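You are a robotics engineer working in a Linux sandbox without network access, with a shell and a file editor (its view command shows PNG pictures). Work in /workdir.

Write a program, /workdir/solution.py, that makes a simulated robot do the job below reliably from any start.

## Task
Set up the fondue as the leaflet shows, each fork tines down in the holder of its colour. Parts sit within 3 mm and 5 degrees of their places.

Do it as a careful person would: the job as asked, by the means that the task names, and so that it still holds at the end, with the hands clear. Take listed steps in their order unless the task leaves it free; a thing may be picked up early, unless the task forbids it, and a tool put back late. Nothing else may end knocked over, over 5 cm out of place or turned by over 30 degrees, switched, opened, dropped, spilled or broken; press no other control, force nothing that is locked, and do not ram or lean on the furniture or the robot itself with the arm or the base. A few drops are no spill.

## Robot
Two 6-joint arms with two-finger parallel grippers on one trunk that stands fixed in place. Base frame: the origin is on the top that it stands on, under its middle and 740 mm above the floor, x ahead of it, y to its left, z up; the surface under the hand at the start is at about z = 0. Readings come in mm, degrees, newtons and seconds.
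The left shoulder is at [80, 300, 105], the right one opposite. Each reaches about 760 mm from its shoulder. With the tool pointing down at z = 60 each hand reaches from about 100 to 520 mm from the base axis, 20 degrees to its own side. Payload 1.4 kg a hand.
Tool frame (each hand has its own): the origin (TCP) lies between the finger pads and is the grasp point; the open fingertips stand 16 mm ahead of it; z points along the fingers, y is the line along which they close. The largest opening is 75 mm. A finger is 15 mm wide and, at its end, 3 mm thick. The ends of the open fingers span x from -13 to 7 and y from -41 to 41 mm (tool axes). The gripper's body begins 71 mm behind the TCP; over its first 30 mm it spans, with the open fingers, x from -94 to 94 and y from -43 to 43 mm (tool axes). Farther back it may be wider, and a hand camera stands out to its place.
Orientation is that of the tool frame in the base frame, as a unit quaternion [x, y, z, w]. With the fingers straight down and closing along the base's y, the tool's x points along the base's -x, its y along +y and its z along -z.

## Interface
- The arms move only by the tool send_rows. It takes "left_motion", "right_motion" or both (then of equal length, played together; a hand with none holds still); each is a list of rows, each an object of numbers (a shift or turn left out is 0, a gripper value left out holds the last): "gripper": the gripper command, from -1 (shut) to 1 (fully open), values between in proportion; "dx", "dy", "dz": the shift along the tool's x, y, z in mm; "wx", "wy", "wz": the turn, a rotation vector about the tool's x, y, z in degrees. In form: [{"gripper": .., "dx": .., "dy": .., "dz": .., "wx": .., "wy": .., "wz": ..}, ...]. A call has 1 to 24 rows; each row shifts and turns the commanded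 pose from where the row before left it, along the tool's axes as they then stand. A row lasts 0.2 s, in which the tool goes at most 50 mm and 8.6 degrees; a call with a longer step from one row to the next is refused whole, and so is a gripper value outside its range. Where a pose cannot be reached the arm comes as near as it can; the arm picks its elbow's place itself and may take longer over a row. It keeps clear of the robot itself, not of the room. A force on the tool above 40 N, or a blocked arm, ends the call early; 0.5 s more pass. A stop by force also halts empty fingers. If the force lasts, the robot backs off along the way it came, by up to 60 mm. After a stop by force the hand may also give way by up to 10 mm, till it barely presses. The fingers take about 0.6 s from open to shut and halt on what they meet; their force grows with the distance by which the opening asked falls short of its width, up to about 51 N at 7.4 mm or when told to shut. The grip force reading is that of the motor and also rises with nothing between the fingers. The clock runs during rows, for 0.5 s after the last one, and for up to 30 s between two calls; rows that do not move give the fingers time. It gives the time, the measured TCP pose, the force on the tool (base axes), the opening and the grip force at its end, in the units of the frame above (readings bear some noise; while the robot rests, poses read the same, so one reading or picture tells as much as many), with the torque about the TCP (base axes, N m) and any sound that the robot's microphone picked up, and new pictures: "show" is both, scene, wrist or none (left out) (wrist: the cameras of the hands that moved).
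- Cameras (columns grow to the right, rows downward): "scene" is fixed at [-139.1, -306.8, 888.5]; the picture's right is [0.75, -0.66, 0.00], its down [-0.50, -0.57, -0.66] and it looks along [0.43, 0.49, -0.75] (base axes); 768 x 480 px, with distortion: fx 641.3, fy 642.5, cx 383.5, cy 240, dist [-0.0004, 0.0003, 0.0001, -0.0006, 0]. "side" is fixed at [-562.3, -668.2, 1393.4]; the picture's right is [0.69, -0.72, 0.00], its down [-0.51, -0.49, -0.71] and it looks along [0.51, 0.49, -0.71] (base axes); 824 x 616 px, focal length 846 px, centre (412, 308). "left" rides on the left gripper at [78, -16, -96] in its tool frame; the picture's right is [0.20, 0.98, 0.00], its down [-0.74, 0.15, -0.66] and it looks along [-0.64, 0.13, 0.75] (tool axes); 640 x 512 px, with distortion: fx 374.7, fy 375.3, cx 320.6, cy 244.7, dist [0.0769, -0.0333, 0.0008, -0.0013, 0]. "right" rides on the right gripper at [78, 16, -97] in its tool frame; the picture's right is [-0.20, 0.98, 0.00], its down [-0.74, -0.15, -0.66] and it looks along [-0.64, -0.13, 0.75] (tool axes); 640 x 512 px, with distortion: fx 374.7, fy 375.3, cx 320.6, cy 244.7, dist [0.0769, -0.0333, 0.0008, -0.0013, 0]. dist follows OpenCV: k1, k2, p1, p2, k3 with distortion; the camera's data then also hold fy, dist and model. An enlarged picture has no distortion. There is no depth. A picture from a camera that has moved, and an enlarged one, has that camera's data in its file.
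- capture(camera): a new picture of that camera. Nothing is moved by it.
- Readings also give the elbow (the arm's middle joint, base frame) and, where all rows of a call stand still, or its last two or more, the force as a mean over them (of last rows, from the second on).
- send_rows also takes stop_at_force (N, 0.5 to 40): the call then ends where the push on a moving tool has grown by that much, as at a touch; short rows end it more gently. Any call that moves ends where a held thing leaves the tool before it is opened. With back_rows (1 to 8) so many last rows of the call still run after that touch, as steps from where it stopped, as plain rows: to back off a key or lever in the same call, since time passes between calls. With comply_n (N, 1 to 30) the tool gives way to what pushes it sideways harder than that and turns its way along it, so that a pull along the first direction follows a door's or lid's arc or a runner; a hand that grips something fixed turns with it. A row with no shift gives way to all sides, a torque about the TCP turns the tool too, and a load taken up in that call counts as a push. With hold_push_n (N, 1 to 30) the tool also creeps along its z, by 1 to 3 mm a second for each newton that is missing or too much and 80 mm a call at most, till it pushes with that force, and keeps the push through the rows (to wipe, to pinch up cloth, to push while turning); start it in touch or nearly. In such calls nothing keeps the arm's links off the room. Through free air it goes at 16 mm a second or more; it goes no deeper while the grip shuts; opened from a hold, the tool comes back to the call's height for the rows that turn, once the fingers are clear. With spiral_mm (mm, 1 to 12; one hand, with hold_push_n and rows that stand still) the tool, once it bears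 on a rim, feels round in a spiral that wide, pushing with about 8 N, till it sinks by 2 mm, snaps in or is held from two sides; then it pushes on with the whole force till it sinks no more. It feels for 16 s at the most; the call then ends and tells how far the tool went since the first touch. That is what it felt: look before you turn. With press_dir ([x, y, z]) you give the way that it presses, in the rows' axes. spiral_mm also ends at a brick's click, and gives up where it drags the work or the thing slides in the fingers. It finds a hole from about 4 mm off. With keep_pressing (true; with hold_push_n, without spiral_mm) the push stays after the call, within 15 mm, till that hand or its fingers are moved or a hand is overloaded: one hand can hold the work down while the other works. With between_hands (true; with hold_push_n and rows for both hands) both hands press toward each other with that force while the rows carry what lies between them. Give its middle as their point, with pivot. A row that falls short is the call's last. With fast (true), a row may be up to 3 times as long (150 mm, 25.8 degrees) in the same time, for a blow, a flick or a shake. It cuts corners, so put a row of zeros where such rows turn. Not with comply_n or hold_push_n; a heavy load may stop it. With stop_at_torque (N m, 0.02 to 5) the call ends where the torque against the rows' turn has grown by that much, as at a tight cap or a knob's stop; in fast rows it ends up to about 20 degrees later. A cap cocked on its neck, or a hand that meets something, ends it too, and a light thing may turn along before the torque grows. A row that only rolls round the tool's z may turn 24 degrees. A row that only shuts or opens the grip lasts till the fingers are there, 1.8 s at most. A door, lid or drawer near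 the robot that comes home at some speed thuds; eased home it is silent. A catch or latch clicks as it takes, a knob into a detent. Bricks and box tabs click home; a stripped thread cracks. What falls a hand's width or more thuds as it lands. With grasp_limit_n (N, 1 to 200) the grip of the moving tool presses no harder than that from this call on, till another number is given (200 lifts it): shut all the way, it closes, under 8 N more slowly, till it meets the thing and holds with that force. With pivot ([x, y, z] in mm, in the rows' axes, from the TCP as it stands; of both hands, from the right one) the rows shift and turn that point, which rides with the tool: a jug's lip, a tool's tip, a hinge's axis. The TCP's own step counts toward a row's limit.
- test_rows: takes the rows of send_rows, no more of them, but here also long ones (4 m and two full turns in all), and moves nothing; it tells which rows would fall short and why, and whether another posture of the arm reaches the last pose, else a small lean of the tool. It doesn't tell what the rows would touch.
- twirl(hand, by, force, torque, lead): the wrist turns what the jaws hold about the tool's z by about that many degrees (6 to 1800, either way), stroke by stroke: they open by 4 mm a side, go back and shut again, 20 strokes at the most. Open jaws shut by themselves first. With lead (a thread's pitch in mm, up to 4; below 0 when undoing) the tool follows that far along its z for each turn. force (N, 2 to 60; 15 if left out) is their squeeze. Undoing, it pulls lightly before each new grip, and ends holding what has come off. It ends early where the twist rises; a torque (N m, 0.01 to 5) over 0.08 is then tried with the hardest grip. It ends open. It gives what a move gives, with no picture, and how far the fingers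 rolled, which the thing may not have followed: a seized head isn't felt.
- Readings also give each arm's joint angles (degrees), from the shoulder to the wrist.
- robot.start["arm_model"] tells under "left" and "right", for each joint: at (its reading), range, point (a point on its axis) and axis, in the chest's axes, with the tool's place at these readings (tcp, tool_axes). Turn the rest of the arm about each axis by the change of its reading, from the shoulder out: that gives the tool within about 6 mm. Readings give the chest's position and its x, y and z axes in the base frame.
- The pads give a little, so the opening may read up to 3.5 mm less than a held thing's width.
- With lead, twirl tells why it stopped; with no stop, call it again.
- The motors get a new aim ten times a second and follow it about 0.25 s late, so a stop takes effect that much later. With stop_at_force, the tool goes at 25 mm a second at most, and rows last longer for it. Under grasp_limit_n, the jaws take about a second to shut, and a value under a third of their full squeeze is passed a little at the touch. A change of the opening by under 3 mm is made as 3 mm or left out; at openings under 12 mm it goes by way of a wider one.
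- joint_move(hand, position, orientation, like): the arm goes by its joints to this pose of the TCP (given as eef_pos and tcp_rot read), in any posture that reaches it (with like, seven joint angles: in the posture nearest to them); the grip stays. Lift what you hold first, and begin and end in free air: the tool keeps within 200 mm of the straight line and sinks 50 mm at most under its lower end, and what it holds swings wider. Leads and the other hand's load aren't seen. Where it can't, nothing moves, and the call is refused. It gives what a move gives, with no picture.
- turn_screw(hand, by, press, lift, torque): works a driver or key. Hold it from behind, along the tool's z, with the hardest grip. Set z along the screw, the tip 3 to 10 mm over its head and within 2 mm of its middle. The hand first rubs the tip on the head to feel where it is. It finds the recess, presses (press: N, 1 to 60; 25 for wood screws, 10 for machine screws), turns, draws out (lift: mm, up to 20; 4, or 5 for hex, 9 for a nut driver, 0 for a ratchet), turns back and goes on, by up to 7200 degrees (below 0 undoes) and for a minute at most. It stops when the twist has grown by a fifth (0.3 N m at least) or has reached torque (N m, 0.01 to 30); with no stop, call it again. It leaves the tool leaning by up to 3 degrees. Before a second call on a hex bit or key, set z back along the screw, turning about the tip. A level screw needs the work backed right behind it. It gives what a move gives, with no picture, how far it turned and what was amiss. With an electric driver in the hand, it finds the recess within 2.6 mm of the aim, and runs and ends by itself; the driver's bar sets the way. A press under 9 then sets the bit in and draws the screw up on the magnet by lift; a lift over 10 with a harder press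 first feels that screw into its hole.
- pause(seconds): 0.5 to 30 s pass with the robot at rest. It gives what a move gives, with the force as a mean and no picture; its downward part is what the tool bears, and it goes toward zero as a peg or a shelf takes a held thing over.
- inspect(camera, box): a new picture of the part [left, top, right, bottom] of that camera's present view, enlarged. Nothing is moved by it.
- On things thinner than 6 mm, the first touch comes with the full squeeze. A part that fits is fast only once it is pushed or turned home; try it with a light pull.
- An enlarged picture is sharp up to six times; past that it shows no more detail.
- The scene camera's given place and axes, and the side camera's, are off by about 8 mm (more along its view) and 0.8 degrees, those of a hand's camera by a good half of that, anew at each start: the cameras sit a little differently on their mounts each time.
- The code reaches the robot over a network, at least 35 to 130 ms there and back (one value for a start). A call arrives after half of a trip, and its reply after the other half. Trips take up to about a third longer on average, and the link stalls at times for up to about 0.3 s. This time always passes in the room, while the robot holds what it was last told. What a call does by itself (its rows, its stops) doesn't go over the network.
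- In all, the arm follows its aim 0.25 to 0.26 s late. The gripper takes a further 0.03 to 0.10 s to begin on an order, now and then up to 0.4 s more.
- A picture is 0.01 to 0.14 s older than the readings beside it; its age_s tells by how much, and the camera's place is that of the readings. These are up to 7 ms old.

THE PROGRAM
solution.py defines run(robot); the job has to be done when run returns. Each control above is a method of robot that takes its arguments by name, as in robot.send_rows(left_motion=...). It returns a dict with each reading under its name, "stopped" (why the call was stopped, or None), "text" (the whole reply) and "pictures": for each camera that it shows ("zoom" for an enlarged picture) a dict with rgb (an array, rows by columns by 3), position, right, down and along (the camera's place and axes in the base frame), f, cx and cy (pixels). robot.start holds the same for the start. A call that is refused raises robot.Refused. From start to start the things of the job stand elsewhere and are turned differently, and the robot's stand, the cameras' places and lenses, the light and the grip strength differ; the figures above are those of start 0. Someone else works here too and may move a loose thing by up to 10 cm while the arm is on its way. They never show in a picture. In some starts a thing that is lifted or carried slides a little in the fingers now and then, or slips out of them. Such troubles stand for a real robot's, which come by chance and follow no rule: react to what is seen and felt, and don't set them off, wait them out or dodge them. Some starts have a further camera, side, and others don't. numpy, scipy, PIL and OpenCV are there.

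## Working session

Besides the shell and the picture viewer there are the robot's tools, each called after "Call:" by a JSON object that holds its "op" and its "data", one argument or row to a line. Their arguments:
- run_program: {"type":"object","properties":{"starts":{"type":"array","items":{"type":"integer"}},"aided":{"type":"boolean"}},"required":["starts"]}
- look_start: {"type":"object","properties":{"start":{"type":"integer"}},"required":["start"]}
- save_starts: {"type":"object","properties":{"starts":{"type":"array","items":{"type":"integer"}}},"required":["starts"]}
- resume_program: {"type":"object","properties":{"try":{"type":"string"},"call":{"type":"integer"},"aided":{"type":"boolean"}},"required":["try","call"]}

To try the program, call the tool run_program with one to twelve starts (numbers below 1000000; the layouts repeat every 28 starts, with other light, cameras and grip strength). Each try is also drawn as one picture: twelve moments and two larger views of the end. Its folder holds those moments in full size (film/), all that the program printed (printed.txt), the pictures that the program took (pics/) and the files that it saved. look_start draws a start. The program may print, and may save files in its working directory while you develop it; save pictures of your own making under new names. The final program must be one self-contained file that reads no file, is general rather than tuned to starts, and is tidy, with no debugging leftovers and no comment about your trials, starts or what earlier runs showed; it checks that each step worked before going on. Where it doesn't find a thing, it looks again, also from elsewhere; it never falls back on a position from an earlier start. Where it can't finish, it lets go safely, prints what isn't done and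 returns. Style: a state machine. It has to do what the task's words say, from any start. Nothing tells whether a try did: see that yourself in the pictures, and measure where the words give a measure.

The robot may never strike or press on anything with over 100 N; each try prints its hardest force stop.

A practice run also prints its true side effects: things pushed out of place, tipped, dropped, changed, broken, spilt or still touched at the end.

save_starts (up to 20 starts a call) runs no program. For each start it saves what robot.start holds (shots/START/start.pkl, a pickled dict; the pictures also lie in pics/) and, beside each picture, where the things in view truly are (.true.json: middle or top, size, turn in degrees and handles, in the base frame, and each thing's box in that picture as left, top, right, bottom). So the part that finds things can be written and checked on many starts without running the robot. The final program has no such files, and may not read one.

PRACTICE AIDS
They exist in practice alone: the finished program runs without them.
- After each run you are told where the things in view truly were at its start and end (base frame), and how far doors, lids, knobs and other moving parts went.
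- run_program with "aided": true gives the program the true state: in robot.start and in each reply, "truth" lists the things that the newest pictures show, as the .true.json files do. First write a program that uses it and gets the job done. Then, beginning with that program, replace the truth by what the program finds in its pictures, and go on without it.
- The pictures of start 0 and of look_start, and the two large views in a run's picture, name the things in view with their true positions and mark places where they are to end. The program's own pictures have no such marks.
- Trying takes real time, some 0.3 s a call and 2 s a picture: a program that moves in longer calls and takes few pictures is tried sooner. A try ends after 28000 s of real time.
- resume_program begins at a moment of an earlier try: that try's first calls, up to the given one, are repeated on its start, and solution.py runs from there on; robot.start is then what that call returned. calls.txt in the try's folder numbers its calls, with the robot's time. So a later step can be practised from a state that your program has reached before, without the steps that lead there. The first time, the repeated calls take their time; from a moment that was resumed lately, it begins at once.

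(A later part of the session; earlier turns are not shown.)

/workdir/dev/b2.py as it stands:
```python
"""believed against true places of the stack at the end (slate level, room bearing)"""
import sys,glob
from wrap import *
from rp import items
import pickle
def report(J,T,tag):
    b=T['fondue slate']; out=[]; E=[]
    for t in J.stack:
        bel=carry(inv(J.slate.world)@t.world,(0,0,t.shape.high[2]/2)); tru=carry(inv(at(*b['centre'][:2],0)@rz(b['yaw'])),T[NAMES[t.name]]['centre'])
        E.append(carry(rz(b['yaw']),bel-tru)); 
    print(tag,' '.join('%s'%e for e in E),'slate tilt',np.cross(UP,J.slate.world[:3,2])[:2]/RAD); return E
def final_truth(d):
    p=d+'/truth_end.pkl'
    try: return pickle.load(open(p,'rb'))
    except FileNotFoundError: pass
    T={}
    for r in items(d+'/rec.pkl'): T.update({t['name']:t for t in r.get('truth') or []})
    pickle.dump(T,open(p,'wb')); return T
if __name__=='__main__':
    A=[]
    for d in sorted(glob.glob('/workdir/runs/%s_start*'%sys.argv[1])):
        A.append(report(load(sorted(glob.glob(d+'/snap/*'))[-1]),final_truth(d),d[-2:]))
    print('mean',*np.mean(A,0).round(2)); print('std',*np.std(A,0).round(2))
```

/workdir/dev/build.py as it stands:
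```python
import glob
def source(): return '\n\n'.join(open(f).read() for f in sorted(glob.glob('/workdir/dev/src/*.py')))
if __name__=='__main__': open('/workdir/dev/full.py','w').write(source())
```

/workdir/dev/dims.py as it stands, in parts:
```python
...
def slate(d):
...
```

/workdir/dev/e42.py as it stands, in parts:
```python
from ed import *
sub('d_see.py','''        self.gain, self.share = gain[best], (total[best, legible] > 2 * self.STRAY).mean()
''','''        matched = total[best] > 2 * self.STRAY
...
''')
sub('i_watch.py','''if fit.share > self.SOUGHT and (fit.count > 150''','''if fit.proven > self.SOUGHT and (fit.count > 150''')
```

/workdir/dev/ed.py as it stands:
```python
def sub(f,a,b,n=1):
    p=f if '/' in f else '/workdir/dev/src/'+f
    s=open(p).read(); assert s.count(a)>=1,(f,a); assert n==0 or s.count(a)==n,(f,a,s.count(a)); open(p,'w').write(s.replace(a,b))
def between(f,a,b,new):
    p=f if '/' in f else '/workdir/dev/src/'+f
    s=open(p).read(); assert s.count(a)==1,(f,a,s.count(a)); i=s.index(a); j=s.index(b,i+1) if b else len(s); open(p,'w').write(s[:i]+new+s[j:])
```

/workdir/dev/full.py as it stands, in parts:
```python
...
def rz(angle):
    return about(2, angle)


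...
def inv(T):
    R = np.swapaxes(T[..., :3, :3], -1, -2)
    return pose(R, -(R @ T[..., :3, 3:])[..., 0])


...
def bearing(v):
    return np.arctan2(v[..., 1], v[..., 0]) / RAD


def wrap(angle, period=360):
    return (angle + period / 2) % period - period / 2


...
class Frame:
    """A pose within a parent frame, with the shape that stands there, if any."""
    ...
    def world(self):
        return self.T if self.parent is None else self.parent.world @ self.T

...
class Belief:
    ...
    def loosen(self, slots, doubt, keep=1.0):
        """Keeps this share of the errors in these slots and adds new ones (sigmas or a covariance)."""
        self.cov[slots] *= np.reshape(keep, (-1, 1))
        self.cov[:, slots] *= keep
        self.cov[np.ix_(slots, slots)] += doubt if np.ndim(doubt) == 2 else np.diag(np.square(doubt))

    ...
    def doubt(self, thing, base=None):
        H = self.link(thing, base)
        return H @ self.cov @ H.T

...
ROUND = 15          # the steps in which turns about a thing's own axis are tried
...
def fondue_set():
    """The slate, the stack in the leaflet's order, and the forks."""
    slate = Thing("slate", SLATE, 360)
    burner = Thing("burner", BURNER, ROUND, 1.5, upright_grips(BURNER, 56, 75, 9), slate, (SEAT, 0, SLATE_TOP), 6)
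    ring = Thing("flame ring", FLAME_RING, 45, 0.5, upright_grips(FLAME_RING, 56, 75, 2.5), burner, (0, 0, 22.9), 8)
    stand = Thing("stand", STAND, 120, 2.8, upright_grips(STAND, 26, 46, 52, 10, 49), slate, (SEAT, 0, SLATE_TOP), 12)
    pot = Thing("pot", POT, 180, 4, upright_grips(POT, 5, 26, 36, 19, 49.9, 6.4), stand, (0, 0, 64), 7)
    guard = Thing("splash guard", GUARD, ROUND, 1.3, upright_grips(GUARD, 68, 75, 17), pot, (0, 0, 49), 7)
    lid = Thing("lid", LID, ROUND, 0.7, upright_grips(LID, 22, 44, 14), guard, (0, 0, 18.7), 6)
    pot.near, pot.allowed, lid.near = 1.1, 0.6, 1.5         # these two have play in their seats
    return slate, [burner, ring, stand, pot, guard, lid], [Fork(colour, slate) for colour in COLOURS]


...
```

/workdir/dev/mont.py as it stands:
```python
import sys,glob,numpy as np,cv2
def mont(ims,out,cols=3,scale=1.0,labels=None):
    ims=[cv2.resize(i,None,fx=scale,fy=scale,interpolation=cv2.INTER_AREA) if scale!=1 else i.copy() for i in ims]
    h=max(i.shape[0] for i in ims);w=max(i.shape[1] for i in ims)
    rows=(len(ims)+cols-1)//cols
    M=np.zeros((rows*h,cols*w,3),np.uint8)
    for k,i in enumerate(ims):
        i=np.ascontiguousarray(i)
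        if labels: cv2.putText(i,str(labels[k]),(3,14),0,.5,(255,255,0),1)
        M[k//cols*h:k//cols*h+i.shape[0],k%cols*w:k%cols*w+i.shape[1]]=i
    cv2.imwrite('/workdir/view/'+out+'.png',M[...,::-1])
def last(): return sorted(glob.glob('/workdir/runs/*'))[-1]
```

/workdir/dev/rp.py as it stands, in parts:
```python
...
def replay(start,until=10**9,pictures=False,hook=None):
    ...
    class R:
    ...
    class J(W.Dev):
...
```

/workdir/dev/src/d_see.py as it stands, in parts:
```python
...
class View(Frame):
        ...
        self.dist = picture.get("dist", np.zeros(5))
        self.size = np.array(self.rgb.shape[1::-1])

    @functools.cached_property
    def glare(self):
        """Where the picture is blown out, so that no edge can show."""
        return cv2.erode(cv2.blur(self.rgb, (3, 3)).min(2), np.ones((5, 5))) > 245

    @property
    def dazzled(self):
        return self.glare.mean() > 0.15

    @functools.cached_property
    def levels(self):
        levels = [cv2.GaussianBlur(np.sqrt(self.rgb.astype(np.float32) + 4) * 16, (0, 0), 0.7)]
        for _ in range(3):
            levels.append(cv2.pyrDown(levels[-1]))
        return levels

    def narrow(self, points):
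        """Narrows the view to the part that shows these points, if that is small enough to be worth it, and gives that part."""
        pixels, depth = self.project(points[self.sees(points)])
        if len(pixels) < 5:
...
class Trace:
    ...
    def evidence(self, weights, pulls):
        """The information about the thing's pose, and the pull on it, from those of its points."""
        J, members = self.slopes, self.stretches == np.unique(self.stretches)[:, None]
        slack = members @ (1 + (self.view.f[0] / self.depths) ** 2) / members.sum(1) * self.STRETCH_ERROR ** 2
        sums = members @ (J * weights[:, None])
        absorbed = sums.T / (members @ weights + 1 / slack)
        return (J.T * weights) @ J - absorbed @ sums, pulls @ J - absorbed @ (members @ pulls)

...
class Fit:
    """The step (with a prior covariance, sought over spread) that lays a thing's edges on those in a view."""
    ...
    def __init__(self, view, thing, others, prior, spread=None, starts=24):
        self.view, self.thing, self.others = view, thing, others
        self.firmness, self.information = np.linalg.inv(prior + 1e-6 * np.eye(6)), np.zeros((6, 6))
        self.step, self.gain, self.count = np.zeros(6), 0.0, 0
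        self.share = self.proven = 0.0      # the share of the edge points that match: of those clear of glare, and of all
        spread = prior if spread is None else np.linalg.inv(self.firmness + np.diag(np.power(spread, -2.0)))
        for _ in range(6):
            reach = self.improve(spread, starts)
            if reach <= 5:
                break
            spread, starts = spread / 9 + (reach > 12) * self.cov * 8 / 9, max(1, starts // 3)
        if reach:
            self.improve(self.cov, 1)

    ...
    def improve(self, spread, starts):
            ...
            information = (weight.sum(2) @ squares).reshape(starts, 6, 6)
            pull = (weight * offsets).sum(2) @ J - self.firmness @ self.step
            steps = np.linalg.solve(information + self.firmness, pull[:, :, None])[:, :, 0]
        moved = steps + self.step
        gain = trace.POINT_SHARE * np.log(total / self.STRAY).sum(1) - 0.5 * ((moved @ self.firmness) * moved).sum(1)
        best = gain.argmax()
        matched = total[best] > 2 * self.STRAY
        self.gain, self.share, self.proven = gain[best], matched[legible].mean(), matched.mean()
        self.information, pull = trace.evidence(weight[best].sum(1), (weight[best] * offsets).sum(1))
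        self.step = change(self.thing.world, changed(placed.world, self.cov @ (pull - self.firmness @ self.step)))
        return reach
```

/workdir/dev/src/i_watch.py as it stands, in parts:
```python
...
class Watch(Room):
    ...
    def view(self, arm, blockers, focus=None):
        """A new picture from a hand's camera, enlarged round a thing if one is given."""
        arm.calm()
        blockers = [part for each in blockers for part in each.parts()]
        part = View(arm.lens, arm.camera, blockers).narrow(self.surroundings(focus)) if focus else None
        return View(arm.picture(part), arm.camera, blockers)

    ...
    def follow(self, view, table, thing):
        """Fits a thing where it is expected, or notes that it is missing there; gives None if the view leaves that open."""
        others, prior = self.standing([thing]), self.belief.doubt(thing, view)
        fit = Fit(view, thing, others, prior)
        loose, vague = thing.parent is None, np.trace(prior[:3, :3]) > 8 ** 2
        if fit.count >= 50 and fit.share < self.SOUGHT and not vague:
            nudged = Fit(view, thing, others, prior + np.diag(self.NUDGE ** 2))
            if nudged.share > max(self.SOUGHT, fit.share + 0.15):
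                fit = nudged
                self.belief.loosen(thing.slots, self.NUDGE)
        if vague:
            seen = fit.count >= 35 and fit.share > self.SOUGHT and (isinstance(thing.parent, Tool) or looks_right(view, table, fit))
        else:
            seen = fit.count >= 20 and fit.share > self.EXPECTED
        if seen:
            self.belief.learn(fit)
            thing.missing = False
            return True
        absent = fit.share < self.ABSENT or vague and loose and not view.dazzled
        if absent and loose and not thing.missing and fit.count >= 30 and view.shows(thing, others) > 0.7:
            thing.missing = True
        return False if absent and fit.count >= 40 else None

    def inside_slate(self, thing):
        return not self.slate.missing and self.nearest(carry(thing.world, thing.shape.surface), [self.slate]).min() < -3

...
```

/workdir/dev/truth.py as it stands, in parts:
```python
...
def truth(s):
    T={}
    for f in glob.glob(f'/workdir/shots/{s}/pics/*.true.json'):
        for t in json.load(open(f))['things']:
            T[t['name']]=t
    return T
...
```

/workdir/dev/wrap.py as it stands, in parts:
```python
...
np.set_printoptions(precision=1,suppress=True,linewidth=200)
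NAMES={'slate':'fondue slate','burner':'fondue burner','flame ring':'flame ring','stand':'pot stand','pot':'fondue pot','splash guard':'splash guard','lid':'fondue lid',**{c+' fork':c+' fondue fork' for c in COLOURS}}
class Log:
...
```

```bash
cd /workdir/dev; python - <<'E'
from ed import *
sub('d_see.py','''    @property
    def placed(self):''','''    @property
    def merit(self):
        """How much the edge points that match speak for the fit, less what the others say against it."""
        return self.count * (2.5 * self.share - 1.5)

    @property
    def placed(self):''')
sub('i_watch.py','''        loose, vague = thing.parent is None, np.trace(prior[:3, :3]) > 8 ** 2
''','''        loose, vague = thing.parent is None, np.trace(prior[:3, :3]) > 8 ** 2
        if ROUND < thing.period < 360 and fit.count >= 100 and not thing.placed:
            fit = self.respun(view, thing, fit)
''')
sub('i_watch.py','''    def inside_slate(self''','''    def respun(self, view, thing, fit):
        """This fit, or a new one once the thing is believed turned about its own axis, if that suits the view much better."""
        prior = self.belief.doubt(thing, view) + np.diag([0, 0, 0, 0, 0, (ROUND / 2) ** 2])
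        rivals = {spin: Fit(view, Frame(thing.world @ rz(spin), shape=thing.shape), fit.others, prior) for spin in range(0, thing.period, ROUND)}
        spin = max(rivals, key=lambda each: rivals[each].merit)
        print('RESPIN', __import__('wrap').Log.n, thing.name[:5], spin, fit.count, round(fit.share, 2), rivals[spin].count, round(rivals[spin].share, 2), round(rivals[spin].merit - fit.merit), rivals[spin].step[5].round(1), file=__import__('wrap').Log.f)
        if rivals[spin].share < self.SOUGHT or rivals[spin].merit < fit.merit + 15000 + 0.1 * fit.count:
            return fit
        axis = np.r_[0, 0, 0, thing.T[:3, 2]] * ROUND / 2
        thing.T, rivals[spin].thing = thing.T @ rz(spin), thing
        self.belief.loosen(thing.slots, np.outer(axis, axis))
        return rivals[spin]

    def inside_slate(self''')
E
python build.py; export OMP_NUM_THREADS=1 OPENBLAS_NUM_THREADS=1; (time (echo 122 111 115 119 80 104 79 93 | xargs -n1 -P2 sh -c 'python rp.py $0 520')) 2>&1 | tail -5; for s in 122 111 115 119 80 104 79 93; do echo "== $s" $(grep -c RESPIN /tmp/rp$s/log.txt); grep RESPIN /tmp/rp$s/log.txt | awk '$9>12+0.03*$5' | cut -c8- | head -14; done
```

```text
real	4m13.538s
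user	7m59.202s
sys	0m1.735s
== 122 75
63 pot 150 109 0.75 102 0.9 35 -16.1
66 pot 135 166 0.83 165 0.96 54 -0.1
230 stand 0 325 0.76 312 0.86 74 -0.2
250 stand 105 304 0.86 299 0.91 32 15.3
367 pot 135 196 0.93 210 0.95 19 -1.7
372 pot 135 238 0.93 258 0.97 40 -1.0
378 pot 135 284 0.81 288 0.89 64 -2.1
386 pot 150 256 0.79 253 0.86 42 -12.7
390 pot 135 257 0.76 254 0.85 57 -0.7
394 pot 135 436 0.82 455 0.85 47 0.9
399 pot 135 346 0.77 354 0.83 56 0.6
400 pot 135 261 0.73 254 0.84 68 -0.9
408 pot 135 361 0.73 345 0.85 96 0.2
409 pot 135 257 0.75 254 0.87 75 -0.7
== 111 69
181 pot 105 278 0.84 244 0.91 21 -5.9
192 pot 105 164 0.8 131 0.92 19 1.4
232 stand 45 143 0.31 132 0.34 19 4.2
245 stand 45 176 0.32 156 0.35 28 3.7
253 stand 60 170 0.34 146 0.38 31 0.0
261 stand 30 412 0.37 477 0.45 62 -13.5
262 stand 45 241 0.29 205 0.33 49 0.1
270 flame 30 134 0.24 127 0.31 28 -0.3
276 stand 60 176 0.3 150 0.34 34 -0.1
285 stand 60 241 0.31 200 0.34 46 -0.9
295 stand 45 186 0.27 165 0.34 44 3.0
303 stand 45 179 0.32 157 0.37 35 3.7
311 stand 60 177 0.27 152 0.3 32 -0.2
320 stand 60 242 0.3 204 0.35 54 -0.0
== 115 93
165 stand 45 313 0.28 274 0.31 54 -11.9
171 stand 0 343 0.27 262 0.24 46 -16.3
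176 stand 75 340 0.24 260 0.27 92 14.6
179 stand 75 277 0.22 179 0.26 110 13.7
185 stand 15 169 0.27 215 0.5 86 1.5
188 stand 15 183 0.49 176 0.58 43 -1.8
193 stand 15 248 0.21 155 0.57 234 -7.3
200 stand 90 244 0.2 195 0.21 51 -0.5
216 pot 120 275 0.79 248 0.85 23 -4.4
235 stand 60 104 0.38 56 0.45 37 0.3
238 stand 0 210 0.38 215 0.46 43 6.9
241 stand 60 338 0.31 131 0.33 156 16.9
247 stand 75 130 0.38 268 0.65 106 -0.3
255 stand 30 137 0.24 337 0.47 18 11.5
== 119 72
145 flame 30 139 0.07 138 0.13 22 3.7
269 pot 0 325 0.61 330 0.93 268 -1.5
275 pot 120 153 0.7 113 0.84 30 -1.7
284 pot 105 149 0.68 114 0.87 45 2.6
294 pot 105 149 0.7 114 0.87 40 0.4
301 pot 0 291 0.92 291 0.96 28 -0.7
302 pot 90 149 0.71 115 0.88 38 -0.2
310 pot 105 149 0.72 114 0.87 32 1.0
464 pot 0 263 0.92 262 0.95 22 -2.0
== 80 102
225 pot 90 153 0.72 228 0.81 75 -5.7
229 pot 15 323 0.86 305 0.9 24 5.6
234 pot 0 301 0.86 290 0.93 41 7.8
235 pot 75 153 0.72 115 0.9 40 -0.6
243 pot 15 279 0.88 268 0.94 34 -6.7
244 pot 90 152 0.64 112 0.84 52 1.6
253 pot 15 305 0.85 292 0.91 32 -0.5
254 pot 90 153 0.66 114 0.88 56 0.2
259 pot 15 350 0.89 337 0.94 34 -1.3
260 pot 90 152 0.7 114 0.87 40 0.1
269 pot 15 307 0.88 297 0.93 28 -1.3
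270 pot 75 153 0.69 114 0.89 49 -0.1
277 pot 15 309 0.88 300 0.92 23 -1.4
278 pot 75 153 0.71 114 0.88 36 0.1
== 104 75
== 79 60
== 93 51
```

```bash
cd /workdir/dev; python - <<'E'
import glob
from b2 import *
for d in sorted(glob.glob('/workdir/runs/01[568]_start*')):
    T=final_truth(d); s=T['fondue slate']['yaw']
    print(d.split('/')[-1].replace('start',''),'pot %.0f'%wrap(T['fondue pot']['yaw']-s,180),'st %.0f'%wrap(T['pot stand']['yaw']-s,120),'ring %.0f'%wrap(T['flame ring']['yaw']-s,45),end=' | ')
E
echo; for s in 80 111 115 119; do grep -E "MISFIT pot|SETBACK" $(ls -d /workdir/runs/*_start$s | tail -1)/log.txt | uniq | tr -s ' ' | cut -c1-150 | head -9; echo; done
```

```text
015_58 pot 3 st 0 ring 1 | 015_62 pot 1 st 1 ring 0 | 015_64 pot 1 st 0 ring 0 | 015_65 pot -2 st 0 ring 0 | 015_68 pot 0 st 0 ring 0 | 015_69 pot 1 st 0 ring 0 | 015_70 pot 1 st 0 ring 0 | 015_71 pot 0 st 0 ring 0 | 015_73 pot 1 st 0 ring 0 | 015_75 pot -2 st 0 ring 0 | 015_76 pot 0 st 0 ring 0 | 015_77 pot 1 st 0 ring 0 | 016_101 pot -2 st 0 ring -1 | 016_103 pot 0 st 0 ring 0 | 016_104 pot 1 st 0 ring 0 | 016_105 pot -1 st 0 ring -1 | 016_78 pot 69 st 19 ring -10 | 016_79 pot 0 st 0 ring 0 | 016_80 pot 0 st 0 ring 0 | 016_83 pot 0 st 0 ring 0 | 016_84 pot 0 st 0 ring 0 | 016_88 pot 1 st 0 ring 0 | 016_93 pot 0 st 0 ring 0 | 016_97 pot 0 st 0 ring 0 | 018_107 pot 0 st 14 ring -20 | 018_109 pot -90 st 21 ring -12 | 018_110 pot -72 st 11 ring 0 | 018_111 pot 0 st 0 ring 0 | 018_113 pot 1 st 0 ring 0 | 018_114 pot 1 st 0 ring 0 | 018_115 pot 1 st 0 ring 0 | 018_117 pot -48 st 0 ring 0 | 018_119 pot 0 st 0 ring 0 | 018_122 pot -45 st 0 ring 0 | 018_78 pot -1 st -1 ring 0 | 018_80 pot -1 st 0 ring 0 | 
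 320 405 MISFIT pot 1.37 [ 0.1 -0.6 0.4 -0.3 0.1 6.9] abs [-0.9 -0.4 0.4] TRUE [-1. -0.5 0.1] tilt 0
 320 405 SETBACK check Setback the pot does not sit right
 401 490 MISFIT pot 0.27 [-0.3 -0.5 0.5 0. -0. 0.3] abs [-0.7 0. 0.4] TRUE [0. 0.4 0.1] tilt 0
 459 564 SETBACK pick Stopped stopped in row 8 (left hand): the held thing left the tool; the commanded pose is now the measured one
 520 638 MISFIT pot 0.16 [-0.3 -0. 0.4 0. 0. 0.1] abs [-0.3 0. 0.2] TRUE [0. 0.4 0.1] tilt 0
 566 693 MISFIT pot 0.44 [-0. -1. 0.1 0.1 0.1 -0.2] abs [-1.3 -0.2 -0. ] TRUE [0. 0.4 0.1] tilt 0
 902 1129 MISFIT pot 0.34 [ 0.6 -0.4 -0.7 -0. -0.6 0.6] abs [-0.4 -0.6 -0.4] TRUE [0. 0.4 0.1] tilt 0

 196 264 SETBACK place Stopped the held thing left the tool
 326 444 MISFIT pot 0.59 [ 1.5 0.3 -0. 4.9 -0. -179.5] abs [-0. 1.7 -0.5] TRUE [-1. 2. 0.1] tilt 0
 421 585 MISFIT pot 1.08 [ 2.4 0.6 -1. 1.7 -0.3 -179.4] abs [-0.5 2.7 -1.7] TRUE [-1. 2. 0.1] tilt 0
 425 596 MISFIT pot 1.09 [ 2.7 0.3 -0.6 1.5 -0.3 -179.5] abs [-0.3 3. -1.2] TRUE [-1. 2. 0.1] tilt 0
 425 596 SETBACK check Setback the pot does not sit right
 525 721 MISFIT pot 0.78 [ 0.3 -0.7 0.1 -1.1 -0. 176.1] abs [1. 1. 0.1] TRUE [0. 0. 0.1] tilt 0
 525 721 SETBACK check Setback the pot does not sit right
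 590 794 MISFIT pot 0.61 [ -1.3 1.1 -0.7 0.9 -0.2 -179.1] abs [-0.8 -0.6 -0.6] TRUE [-1. -2. 0.1] tilt 0
 635 858 MISFIT pot 0.63 [ -1.6 1. -0.2 0.7 -0. -179.1] abs [-0.7 -1. -0.2] TRUE [-1. -2. 0.1] tilt 0

 160 216 SETBACK place Stopped the held thing left the tool
 165 223 SETBACK check Setback the stand does not sit right
 275 353 MISFIT pot 0.67 [ 0.7 -1.6 0.1 -0.1 -0.4 179.8] abs [1.8 0.9 0.1] TRUE [2. 1. 0.1] tilt 0
 279 361 MISFIT pot 0.71 [ 0.4 -1.9 0.2 -0.1 -0.2 179.4] abs [2. 0.7 0.2] TRUE [2. 1. 0.1] tilt 0
 279 361 SETBACK check Setback the pot does not sit right
 335 418 MISFIT pot 0.34 [ 0.7 -0.1 0.2 -0.7 -0.1 179.7] abs [0.2 1. 0.2] TRUE [0. 1. 0.1] tilt 0
 433 546 MISFIT pot 0.41 [ 0.7 -0.5 0.1 -0.4 -0. 179.3] abs [0.6 1. 0. ] TRUE [0. 1. 0.1] tilt 0
 483 605 MISFIT pot 0.44 [ 0.7 -0.6 0.2 0.4 -0. -179.9] abs [0.7 1.1 0.1] TRUE [0. 1. 0.1] tilt 0
 577 742 SETBACK hand_over Stopped the held thing left the tool

 139 236 SETBACK place Stopped the held thing left the tool
 316 469 MISFIT pot 0.57 [-1.3 -1.1 -0.1 0.2 0.2 0.8] abs [1.4 0.9 0.1] TRUE [2. 0.2 0.1] tilt 0
 407 598 MISFIT pot 0.86 [ 1.5 -2. -0.7 0. -0.4 -2.7] abs [-1.4 1.8 -0.7] TRUE [-1. 1.4 0.1] tilt 0
 407 598 SETBACK check Setback the pot does not sit right
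 491 691 MISFIT pot 0.14 [ 0.3 -0.3 0. 0.2 -0.1 -0.7] abs [-0.2 0. 0. ] TRUE [-0.1 -0.7 0.1] tilt 0
 531 736 MISFIT pot 0.27 [ 0.3 -0.6 -0.4 0.1 0.1 0.3] abs [-0.2 0.4 -0.4] TRUE [-0.1 -0.7 0.1] tilt 0
 556 770 SETBACK place Stopped the held thing left the tool
 614 854 MISFIT pot 0.29 [ 0.5 -0.7 -0.1 0.1 0. 0.3] abs [-0.4 0.4 -0.3] TRUE [-0.1 -0.7 0.1] tilt 0
 641 890 SETBACK hand_over Stopped the held thing left the tool
```

```bash
cd /workdir/dev; cat > y1.py <<'E'
"""y1.py START: believed yaw error of the pot at each look that sees it"""
import sys
from rp import *
out=[]
def hook(J,arm,focus,v,R):
    p=J.pot; t=R.truth.get('fondue pot')
    if v[p] and t and 'fondue pot' in R.fresh:
        e=wrap(bearing(p.world[:3,0])-t['yaw'],180); s=np.sqrt(J.belief.doubt(p,J.slate)[5,5])
        out.append('%d%s%s%s %.0f/%.1f'%(Log.n,arm.name[0],'z' if focus else '','H' if isinstance(p.parent,Tool) else 'S' if p.parent else '',e,s))
from wrap import wrap
replay(sys.argv[1],int(sys.argv[2]),False,hook); print(sys.argv[1].split('/')[-1],'  '.join(out))
E
export OMP_NUM_THREADS=1 OPENBLAS_NUM_THREADS=1; sed -i 's/and not thing.placed:$/and not thing.placed and 0:/' src/i_watch.py; echo 80 119 104 79 93 101 103 105 | xargs -n1 -P2 sh -c 'python y1.py $0 420'
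```

```text
119 29l -2/1.0  35l -1/0.6  47r -2/0.5  55r -2/0.5  59r -2/0.5  64l -2/0.4  95l -2/0.4  100l -2/0.4  106l -2/0.4  111l -2/0.4  172l -2/0.4  187l -2/0.4  195l -2/0.4  201l -2/0.4  222l -2/0.4  227l -2/0.4  234l -2/0.4  239l -2/0.4  244r -2/0.3  249r -2/0.2  254r -2/0.2  259rH -2/0.5  265rH -2/0.4  269lzH -2/0.3  274lzH -2/0.2  275rH -2/0.2  283lzH -2/0.2  284rH -2/0.2  288lzH -3/0.2  293lzH -2/0.2  294rH -2/0.2  301lzH -3/0.2  302rH -3/0.2  309lzH -3/0.2  310rH -4/0.2  315lzS -1/0.3  316rS -1/0.3  350rS -1/0.3  389lS -2/0.2  394lS -2/0.2  402lS -3/0.4  407lS -3/0.4  413lS -3/0.4  418lS -3/0.3
80 50l 0/0.6  73l 0/0.6  78l 0/0.6  84l 0/0.6  89l 0/0.6  116l 0/0.5  125l 0/0.5  133l 0/0.5  141l 0/0.5  147l 0/0.5  174l 0/0.5  179l 0/0.5  186l 0/0.5  193l 0/0.5  198l 0/0.5  203r 0/0.4  207r 0/0.3  211r 0/0.3  219rH -4/1.6  225rH -8/1.1  229lzH -7/0.4  234lzH -7/0.4  235rH -7/0.4  243lzH -7/0.3  244rH -7/0.3  248lzH -7/0.3  253lzH -7/0.3  254rH -7/0.3  259lzH -7/0.3  260rH -7/0.3  264lzH -7/0.3  269lzH -6/0.3  270rH -6/0.3  277lzH -7/0.3  278rH -7/0.3  285lzH -7/0.3  286rH -7/0.2  294lzH -6/0.3  295rH -6/0.3  299lzH -7/0.3  304lzH -7/0.3  305rH -7/0.3  313lzH -6/0.4  314rH -6/0.3  319lzS 0/0.3  320rS 0/0.3  327lS 0/0.3  332lS 0/0.3  335lS 0/0.2  343lH 1/0.4  346lH 2/0.3  351lH 2/0.3  359lH 2/0.3  364rzH 1/0.2  369rzH 1/0.2  370lH 1/0.2  377rzH 1/0.4  378lH 1/0.3  385rzH 0/0.3  386lH 1/0.2  394rzH 1/0.3  395lH 1/0.2  400rzS 2/0.4  401lS 2/0.4
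79 29l 1/1.1  33r -0/0.6  173l -1/0.6  178l -1/0.6  185l -1/0.6  190l -1/0.6  195l -1/0.3  199l -1/0.2  202l -1/0.2  210lH -1/0.4  216lH -3/0.6  219rzH -2/0.4  224rzH -2/0.3  225lH -2/0.2  233rzH -1/0.3  234lH -1/0.2  240lH -1/0.2  248lH -1/0.2  253lS -1/0.4  283lS -1/0.4  288lS -1/0.4  296lS -1/0.4  305lzS -1/0.4  331rzS -1/0.3  334rzS -1/0.2  338rzS -1/0.2  343rzS -1/0.2  347rzS -1/0.2  354rzS -1/0.2  362rzS -1/0.2  368rzS -1/0.3  396rS -1/0.3  404lzS -1/0.2  409lzS -1/0.2  410rS -1/0.2
104 31r -1/2.6  41r -1/0.7  221l -1/0.3  227l -1/0.3  233l -1/0.2  241lH -3/0.4  247lH -3/0.3  251rzH -3/0.2  256rzH -2/0.3  257lH -2/0.2  265rzH -2/0.3  266lH -2/0.2  272lH -2/0.2  279lH -1/0.2  285lH -2/0.3  290lS -2/2.0  294lzS -3/0.2  360lS -3/0.2  365lS -3/0.2  371lS -3/0.2  380lzS -2/0.5  408rzS -2/0.3  411rzS -2/0.2  414rzS -2/0.2  419rzS -2/0.2
101 29l 2/1.0  52r -1/0.9  56r -1/0.6  74r -1/0.9  99l -1/0.5  104l -1/0.5  115l -1/0.5  141l -1/0.5  157l -1/0.5  165l -1/0.5  173l -1/0.5  179l -1/0.5  211l -1/0.5  216l -1/0.5  228l -1/0.5  233r -2/0.5  239r -1/0.3  245r -1/0.2  253rH -0/0.3  259rH -1/0.3  264rH -1/0.2  271rH -1/0.2  276r 0/2.0  281l -1/0.4  287l -1/0.2  291l -1/0.2  299lH 0/0.3  303lH -0/0.2  308lH -0/0.2  314lH 0/0.2  319lS -2/0.4  323lzS -2/0.2  399lS -2/0.2  404lS -2/0.2  411lS -2/0.2  420lzS -1/0.3
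93 31r 2/2.5  53l 2/0.9  58l 2/0.9  64l 2/0.9  76l 2/0.9  81l 2/0.9  89l 2/0.9  94l 2/0.9  110l 2/0.9  113l 1/0.9  130l 1/0.8  146l 1/0.8  177l 1/0.8  184l 1/0.8  189l 1/0.8  194r 1/0.8  199r 2/0.3  205r 2/0.2  213rH -0/0.3  219rH 0/0.2  224rH -0/0.2  231rH -0/0.2  236r 0/0.5  241l 0/0.5  247l 0/0.3  253l 0/0.2  259lH 0/0.3  264lH 0/0.3  269lH -0/0.2  277lH -0/0.2  282rzH -0/0.2  287rzH -0/0.2  288lH -0/0.2  296rzH 0/0.3  297lH 0/0.2  302rzS 0/0.3  303lS 0/0.3  372lS 0/0.3  377lS 0/0.3  385lS 0/0.2  394lzS 0/0.3
105 29l -2/0.9  38r 0/0.7  47r 0/0.6  96l 0/0.6  173l -0/0.6  178l -0/0.6  185l -0/0.6  190l -0/0.6  195r -0/0.4  201r 0/0.3  207r 0/0.3  215rH 2/1.2  220rH 1/0.6  224lzH 0/0.3  229lzH -0/0.2  230rH -0/0.2  237lzH -0/0.2  238rH -0/0.2  245lzH -0/0.2  246rH -0/0.2  254lzH -0/0.2  255rH -0/0.2  259lzH -0/0.2  264lzH -0/0.2  265rH -0/0.2  273lzH -0/0.2  274rH -0/0.2  281rH -0/0.4  286rH -0/0.3  293rH -0/0.3  301rH -0/0.3  306rS 0/0.5  310rzS 1/0.3  337rS 1/2.0  342rS 1/1.9  354rS 1/1.9  377lS 0/0.7  381rzS 0/0.3  386rzS 0/0.2  387lS 0/0.2  393rzS 0/0.2  394lS 0/0.2  399rzS -0/0.5
103 35r -0/0.7  109l -1/0.7  122l -1/0.6  131l -1/0.6  137l -1/0.6  163l -1/0.6  168l -1/0.6  175l -1/0.5  180l -1/0.5  185l -1/0.3  190l -1/0.2  195l -1/0.2  203lH -0/0.6  208lH -2/0.3  213lH -1/0.2  220lH -1/0.2  228lH -1/0.2  232rzH -1/0.2  237rzH -1/0.3  238lH -1/0.2  244rzH -1/0.3  245lH -1/0.2  250rzS -2/0.7  251lS -1/0.3  319lS -1/0.3  324lS -1/0.3  330lS -1/0.3  339lzS -1/0.4  366rzS -1/0.3  371rzS -1/0.2  379rzS -1/0.2  385rzS -2/0.3  412lS -2/0.3  415rzS -2/0.3  420rzS -2/0.3
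```

```bash
cd /workdir/dev; python - <<'E'
import cv2,glob
from mont import mont
ims=[];lab=[]
for s,ns in (('80',(225,229,243,319)),('119',(301,310,315,402)),('104',(256,))):
    d=sorted(glob.glob('/workdir/runs/*_start'+s))[-1]
    for n in ns: ims.append(cv2.imread('%s/ov/%04d.jpg'%(d,n))[...,::-1]); lab.append('%s %d'%(s,n))
mont(ims,'a',3,.8,lab)
E
```

```text
(no output)
```

View /workdir/view/a.png

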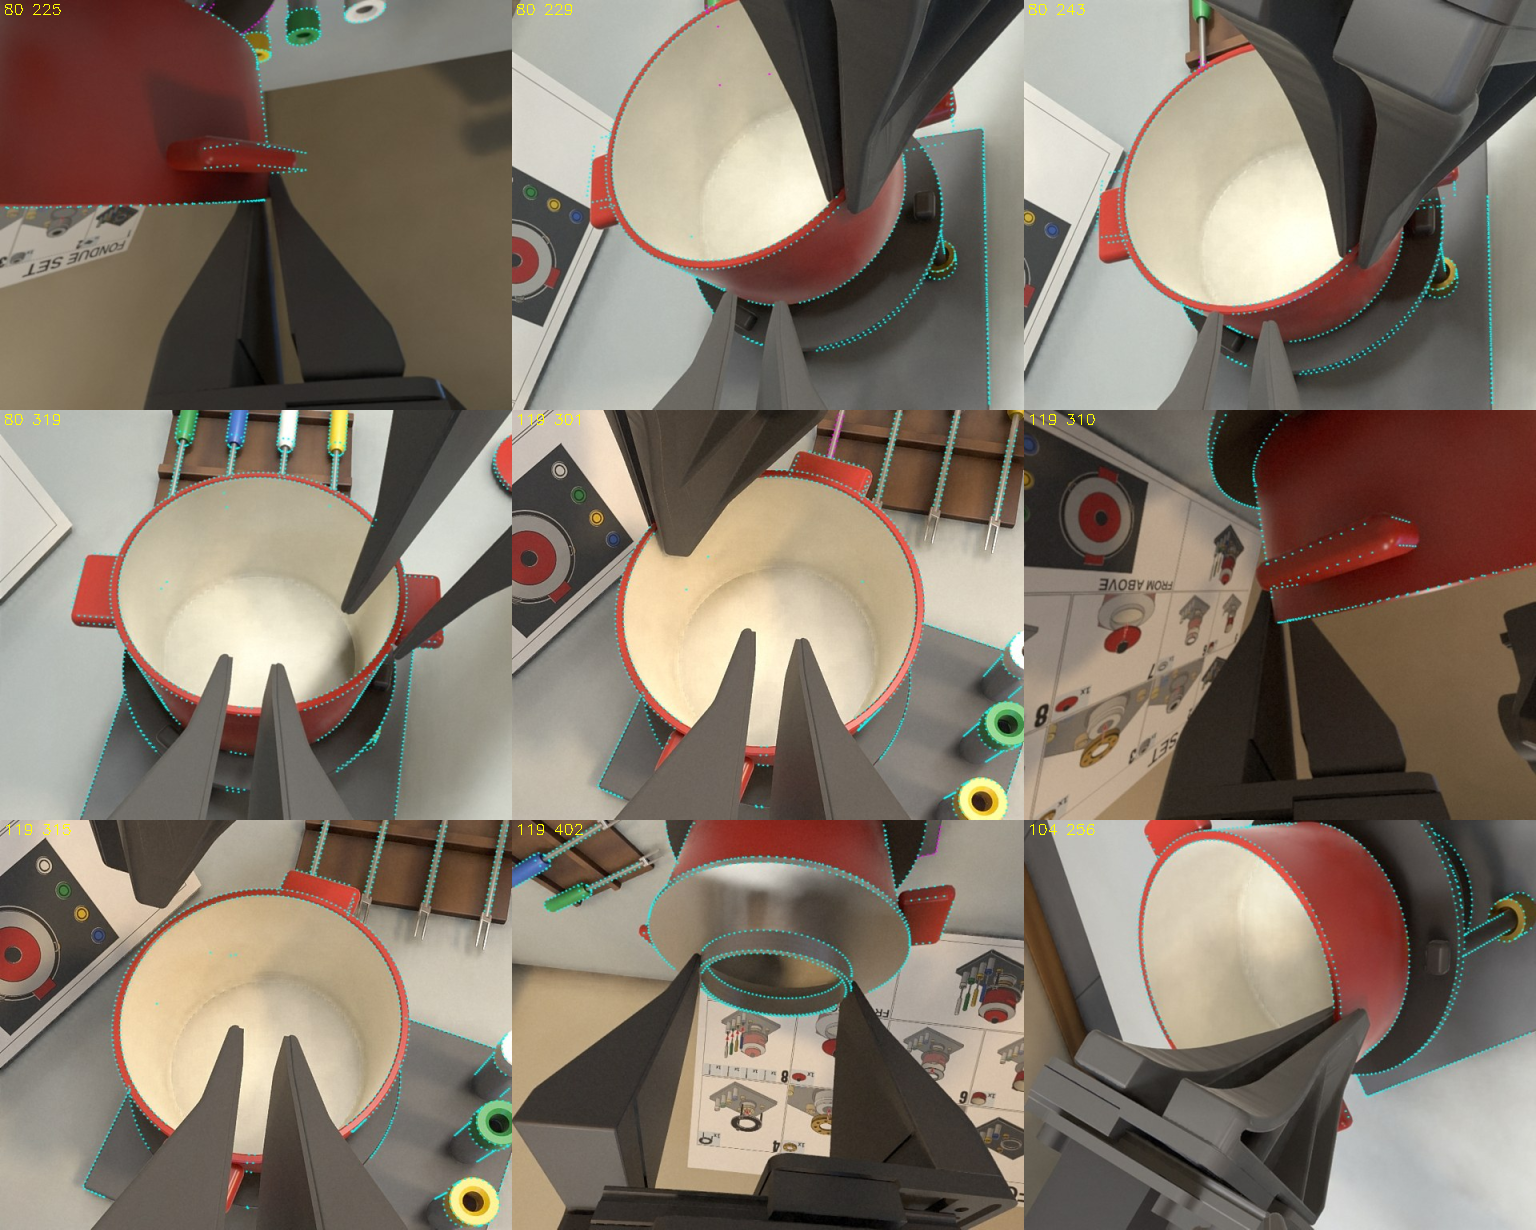

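```bash
cd /workdir/dev; python - <<'E'
from ed import *
between('d_see.py','''    @property
    def merit''','''    @property
    def placed''','')
sub('d_see.py','''        self.share = self.proven = 0.0      # the share''','''        self.keys = np.zeros(0, bool)       # which match, of the edge points that would move if the thing spun
        self.share = self.proven = 0.0      # the share''')
sub('d_see.py','''        self.information, pull = trace.evidence(''','''        self.keys = matched[legible & (np.abs(J[:, 3:] @ placed.T[:3, 2]) * trace.depths > 0.02 * self.view.f[0])]
        self.information, pull = trace.evidence(''')
sub('i_watch.py','and not thing.placed and 0:','and not thing.placed:')
between('i_watch.py','''        spin = max(rivals''','''        axis = np.r_''','''        spin = max(rivals, key=lambda each: (rivals[each].keys - 0.6).sum())
        R = __import__('wrap'); r = rivals[spin]; tr = self.robot.truth; e = lambda f: round(wrap(bearing((inv(self.slate.world) @ f.placed.T)[:3, 0]) - tr[R.NAMES[thing.name]]['yaw'] + tr['fondue slate']['yaw'], thing.period))
        print('RESPIN', R.Log.n, thing.name[:5], e(fit), e(r), round(fit.share, 2), round(r.share, 2), fit.keys.sum(), fit.keys.size, r.keys.sum(), r.keys.size, round((r.keys - 0.6).sum() - max((fit.keys - 0.6).sum(), 0)), file=R.Log.f)
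        return fit
''')
E
python build.py; export OMP_NUM_THREADS=1 OPENBLAS_NUM_THREADS=1; L="122 119 80 104 79 93 101 103 105 83 84 88 97 78"; (time (echo $L | xargs -n1 -P2 sh -c 'python rp.py $0 480')) 2>&1 | tail -3; for s in $L; do echo "== $s" $(grep -c RESPIN /tmp/rp$s/log.txt); grep RESPIN /tmp/rp$s/log.txt | awk '$12>=4' | cut -c8- | head -22 | tr '\n' '|'; echo; done
```

```text
real	5m46.798s
user	11m2.891s
sys	0m2.424s
== 122 68
218 stand 0 0 0.82 0.84 98 107 104 107 6|230 stand 0 0 0.76 0.86 72 103 80 85 19|297 stand 0 0 0.89 0.87 110 120 121 122 10|372 pot 46 0 0.93 0.97 0 5 30 36 8|386 pot 46 0 0.79 0.85 1 31 29 39 6|394 pot 45 1 0.82 0.85 2 26 30 44 4|399 pot 45 1 0.77 0.83 3 26 26 34 6|408 pot 46 1 0.73 0.85 2 51 26 34 6|409 pot 46 0 0.75 0.87 0 32 28 40 4|414 pot 45 1 0.75 0.86 3 48 26 34 6|478 pot 45 0 0.17 0.34 0 22 18 19 7|
== 119 68
269 pot 0 -2 0.61 0.93 20 38 28 38 5|315 pot 1 1 0.98 0.98 17 24 21 24 4|460 pot 0 -2 0.96 0.97 11 17 16 17 5|
== 80 97
313 pot -7 0 0.89 0.97 3 35 21 28 4|364 pot 1 -1 0.88 0.89 29 39 33 39 4|385 pot 0 1 0.93 0.96 31 39 36 39 5|
== 104 67
251 pot -1 0 0.94 0.95 14 24 19 24 5|
== 79 54

== 93 49

== 101 81

== 103 75
461 flame 0 0 0.85 0.86 31 42 39 48 4|
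== 105 67
173 stand 0 0 0.43 0.57 55 95 68 101 7|259 pot 0 1 0.96 0.98 9 15 13 15 4|
== 83 70

== 84 76

== 88 65
223 pot -1 0 0.91 0.92 20 33 24 33 4|
== 97 66

== 78 62
```

```bash
cd /workdir/dev; grep -n -A16 "def respun" src/i_watch.py | cut -c1-170; L="122 119 80 104 79 93 101 103 105 83 84 88 97 78"; echo wrong rivals; for s in $L; do grep RESPIN /tmp/rp$s/log.txt | awk -v s=$s '$12>=0 && ($5>4||$5<-4) && $7>0.6 {print s, $0}'; done | cut -c1-80 | head -30; echo right rivals where wrong;  for s in $L; do grep RESPIN /tmp/rp$s/log.txt | awk -v s=$s '($4>4||$4<-4) && $6>0.6 {print s, $0}'; done | sed 's/RESPIN //' | tr '\n' '|' | cut -c1-2500
```

```text
83:    def respun(self, view, thing, fit):
84-        """This fit, or a new one once the thing is believed turned about its own axis, if that suits the view much better."""
85-        prior = self.belief.doubt(thing, view) + np.diag([0, 0, 0, 0, 0, (ROUND / 2) ** 2])
86-        rivals = {spin: Fit(view, Frame(thing.world @ rz(spin), shape=thing.shape), fit.others, prior) for spin in range(0, thing.period, ROUND)}
87-        spin = max(rivals, key=lambda each: (rivals[each].keys - 0.6).sum())
88-        R = __import__('wrap'); r = rivals[spin]; tr = self.robot.truth; e = lambda f: round(wrap(bearing((inv(self.slate.world) @ f.placed.T)[:3, 0]) - tr[R.NAMES[thi
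89-        print('RESPIN', R.Log.n, thing.name[:5], e(fit), e(r), round(fit.share, 2), round(r.share, 2), fit.keys.sum(), fit.keys.size, r.keys.sum(), r.keys.size, round(
90-        return fit
91-        axis = np.r_[0, 0, 0, thing.T[:3, 2]] * ROUND / 2
92-        thing.T, rivals[spin].thing = thing.T @ rz(spin), thing
93-        self.belief.loosen(thing.slots, np.outer(axis, axis))
94-        return rivals[spin]
95-
96-    def inside_slate(self, thing):
97-        return not self.slate.missing and self.nearest(carry(thing.world, thing.shape.surface), [self.slate]).min() < -3
98-
99-    def find(self, view, table, thing):
wrong rivals
122 RESPIN 226 stand 0 13 0.74 0.74 86 124 69 95 0
122 RESPIN 415 pot 45 -76 0.94 0.92 0 2 8 13 0
119 RESPIN 259 pot 0 -75 0.75 0.84 14 28 0 0 0
119 RESPIN 265 pot 0 -76 0.72 0.78 18 31 0 0 0
119 RESPIN 275 pot 0 -77 0.7 0.83 8 24 0 0 0
119 RESPIN 284 pot 0 -88 0.68 0.86 7 26 0 0 0
119 RESPIN 294 pot 0 -75 0.7 0.87 6 26 0 0 0
119 RESPIN 302 pot -1 -76 0.71 0.88 7 26 0 0 0
119 RESPIN 310 pot -1 -75 0.72 0.87 8 26 0 0 0
119 RESPIN 473 pot -1 -9 0.96 0.95 0 0 3 5 0
80 RESPIN 198 pot 0 72 0.91 0.91 5 11 4 6 0
80 RESPIN 211 pot 0 75 0.72 0.8 13 22 0 0 0
80 RESPIN 219 pot -4 23 0.85 0.78 8 21 6 10 0
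80 RESPIN 225 pot -9 -88 0.72 0.76 7 28 1 1 0
80 RESPIN 235 pot -7 67 0.72 0.9 5 24 0 0 0
80 RESPIN 244 pot -8 69 0.64 0.82 5 24 0 0 0
80 RESPIN 254 pot -8 67 0.66 0.85 3 24 0 0 0
80 RESPIN 260 pot -8 67 0.7 0.86 4 24 0 0 0
80 RESPIN 270 pot -7 68 0.69 0.89 5 24 0 0 0
80 RESPIN 278 pot -8 67 0.71 0.88 4 24 0 0 0
80 RESPIN 286 pot -8 67 0.73 0.88 6 24 0 0 0
80 RESPIN 295 pot -7 68 0.69 0.85 4 24 0 0 0
80 RESPIN 305 pot -7 68 0.67 0.82 5 24 0 0 0
80 RESPIN 314 pot -7 67 0.71 0.83 5 24 0 0 0
80 RESPIN 327 pot 0 11 0.97 0.99 2 3 5 5 2
80 RESPIN 332 pot 0 32 0.96 0.96 0 2 4 7 0
80 RESPIN 343 pot 1 45 0.91 0.97 6 18 0 0 0
80 RESPIN 346 pot 1 46 0.89 0.94 6 18 0 0 0
80 RESPIN 351 pot 1 46 0.92 0.95 6 18 0 0 0
80 RESPIN 359 pot 1 46 0.93 0.98 8 18 0 0 0
right rivals where wrong
122 63 pot 46 1 0.75 0.88 1 15 8 10 2|122 66 pot 46 1 0.83 0.96 0 23 10 13 2|122 367 pot 46 0 0.93 0.95 0 2 17 26 1|122 372 pot 46 0 0.93 0.97 0 5 30 36 8|122 378 pot 46 -1 0.81 0.89 0 27 26 39 3|122 386 pot 46 0 0.79 0.85 1 31 29 39 6|122 390 pot 45 0 0.76 0.85 0 32 24 39 1|122 394 pot 45 1 0.82 0.85 2 26 30 44 4|122 399 pot 45 1 0.77 0.83 3 26 26 34 6|122 400 pot 45 0 0.73 0.84 0 35 26 39 3|122 408 pot 46 1 0.73 0.85 2 51 26 34 6|122 409 pot 46 0 0.75 0.87 0 32 28 40 4|122 414 pot 45 1 0.75 0.86 3 48 26 34 6|122 415 pot 45 -76 0.94 0.92 0 2 8 13 0|80 225 pot -9 -88 0.72 0.76 7 28 1 1 0|80 229 pot -8 -4 0.86 0.87 7 44 13 40 -11|80 234 pot -7 1 0.86 0.93 2 39 15 28 -2|80 235 pot -7 67 0.72 0.9 5 24 0 0 0|80 243 pot -8 0 0.88 0.94 8 39 15 27 -1|80 244 pot -8 69 0.64 0.82 5 24 0 0 0|80 248 pot -8 -4 0.85 0.88 4 40 17 39 -6|80 253 pot -8 6 0.85 0.91 5 41 11 29 -6|80 254 pot -8 67 0.66 0.85 3 24 0 0 0|80 259 pot -8 6 0.89 0.94 5 42 11 29 -6|80 260 pot -8 67 0.7 0.86 4 24 0 0 0|80 264 pot -7 7 0.86 0.89 9 37 8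 27 -8|80 269 pot -7 6 0.88 0.93 8 40 11 29 -6|80 270 pot -7 68 0.69 0.89 5 24 0 0 0|80 277 pot -8 6 0.88 0.92 6 37 10 28 -7|80 278 pot -8 67 0.71 0.88 4 24 0 0 0|80 285 pot -8 6 0.88 0.91 9 38 10 28 -7|80 286 pot -8 67 0.73 0.88 6 24 0 0 0|80 294 pot -7 6 0.89 0.94 4 37 11 28 -6|80 295 pot -7 68 0.69 0.85 4 24 0 0 0|80 299 pot -7 0 0.89 0.93 4 35 13 27 -3|80 304 pot -7 0 0.89 0.93 3 33 12 28 -5|80 305 pot -7 68 0.67 0.82 5 24 0 0 0|80 313 pot -7 0 0.89 0.97 3 35 21 28 4|80 314 pot -7 67 0.71 0.83 5 24 0 0 0|78 37 stand 21 21 0.91 0.92 27 27 27 27 0|
```

```bash
cd /workdir/dev; python - <<'E'
from ed import *
between('i_watch.py',"        print('RESPIN'","        return fit\n        axis","""        print('RESPIN', repr((R.Log.n, thing.name[:5], [(int(e(f)), round(float(f.share), 2), int(f.keys.sum()), f.keys.size) for f in (fit, *rivals.values())])), file=R.Log.f)
""")
E
python build.py; export OMP_NUM_THREADS=1 OPENBLAS_NUM_THREADS=1; L="122 119 80 104 79 93 101 103 105 83 84 88 97 78 58 62 64 65 68 75"; (time (echo $L | xargs -n1 -P2 sh -c 'python rp.py $0 450')) 2>&1 | tail -3
```

```text
real	7m54.259s
user	15m4.867s
sys	0m3.682s
```

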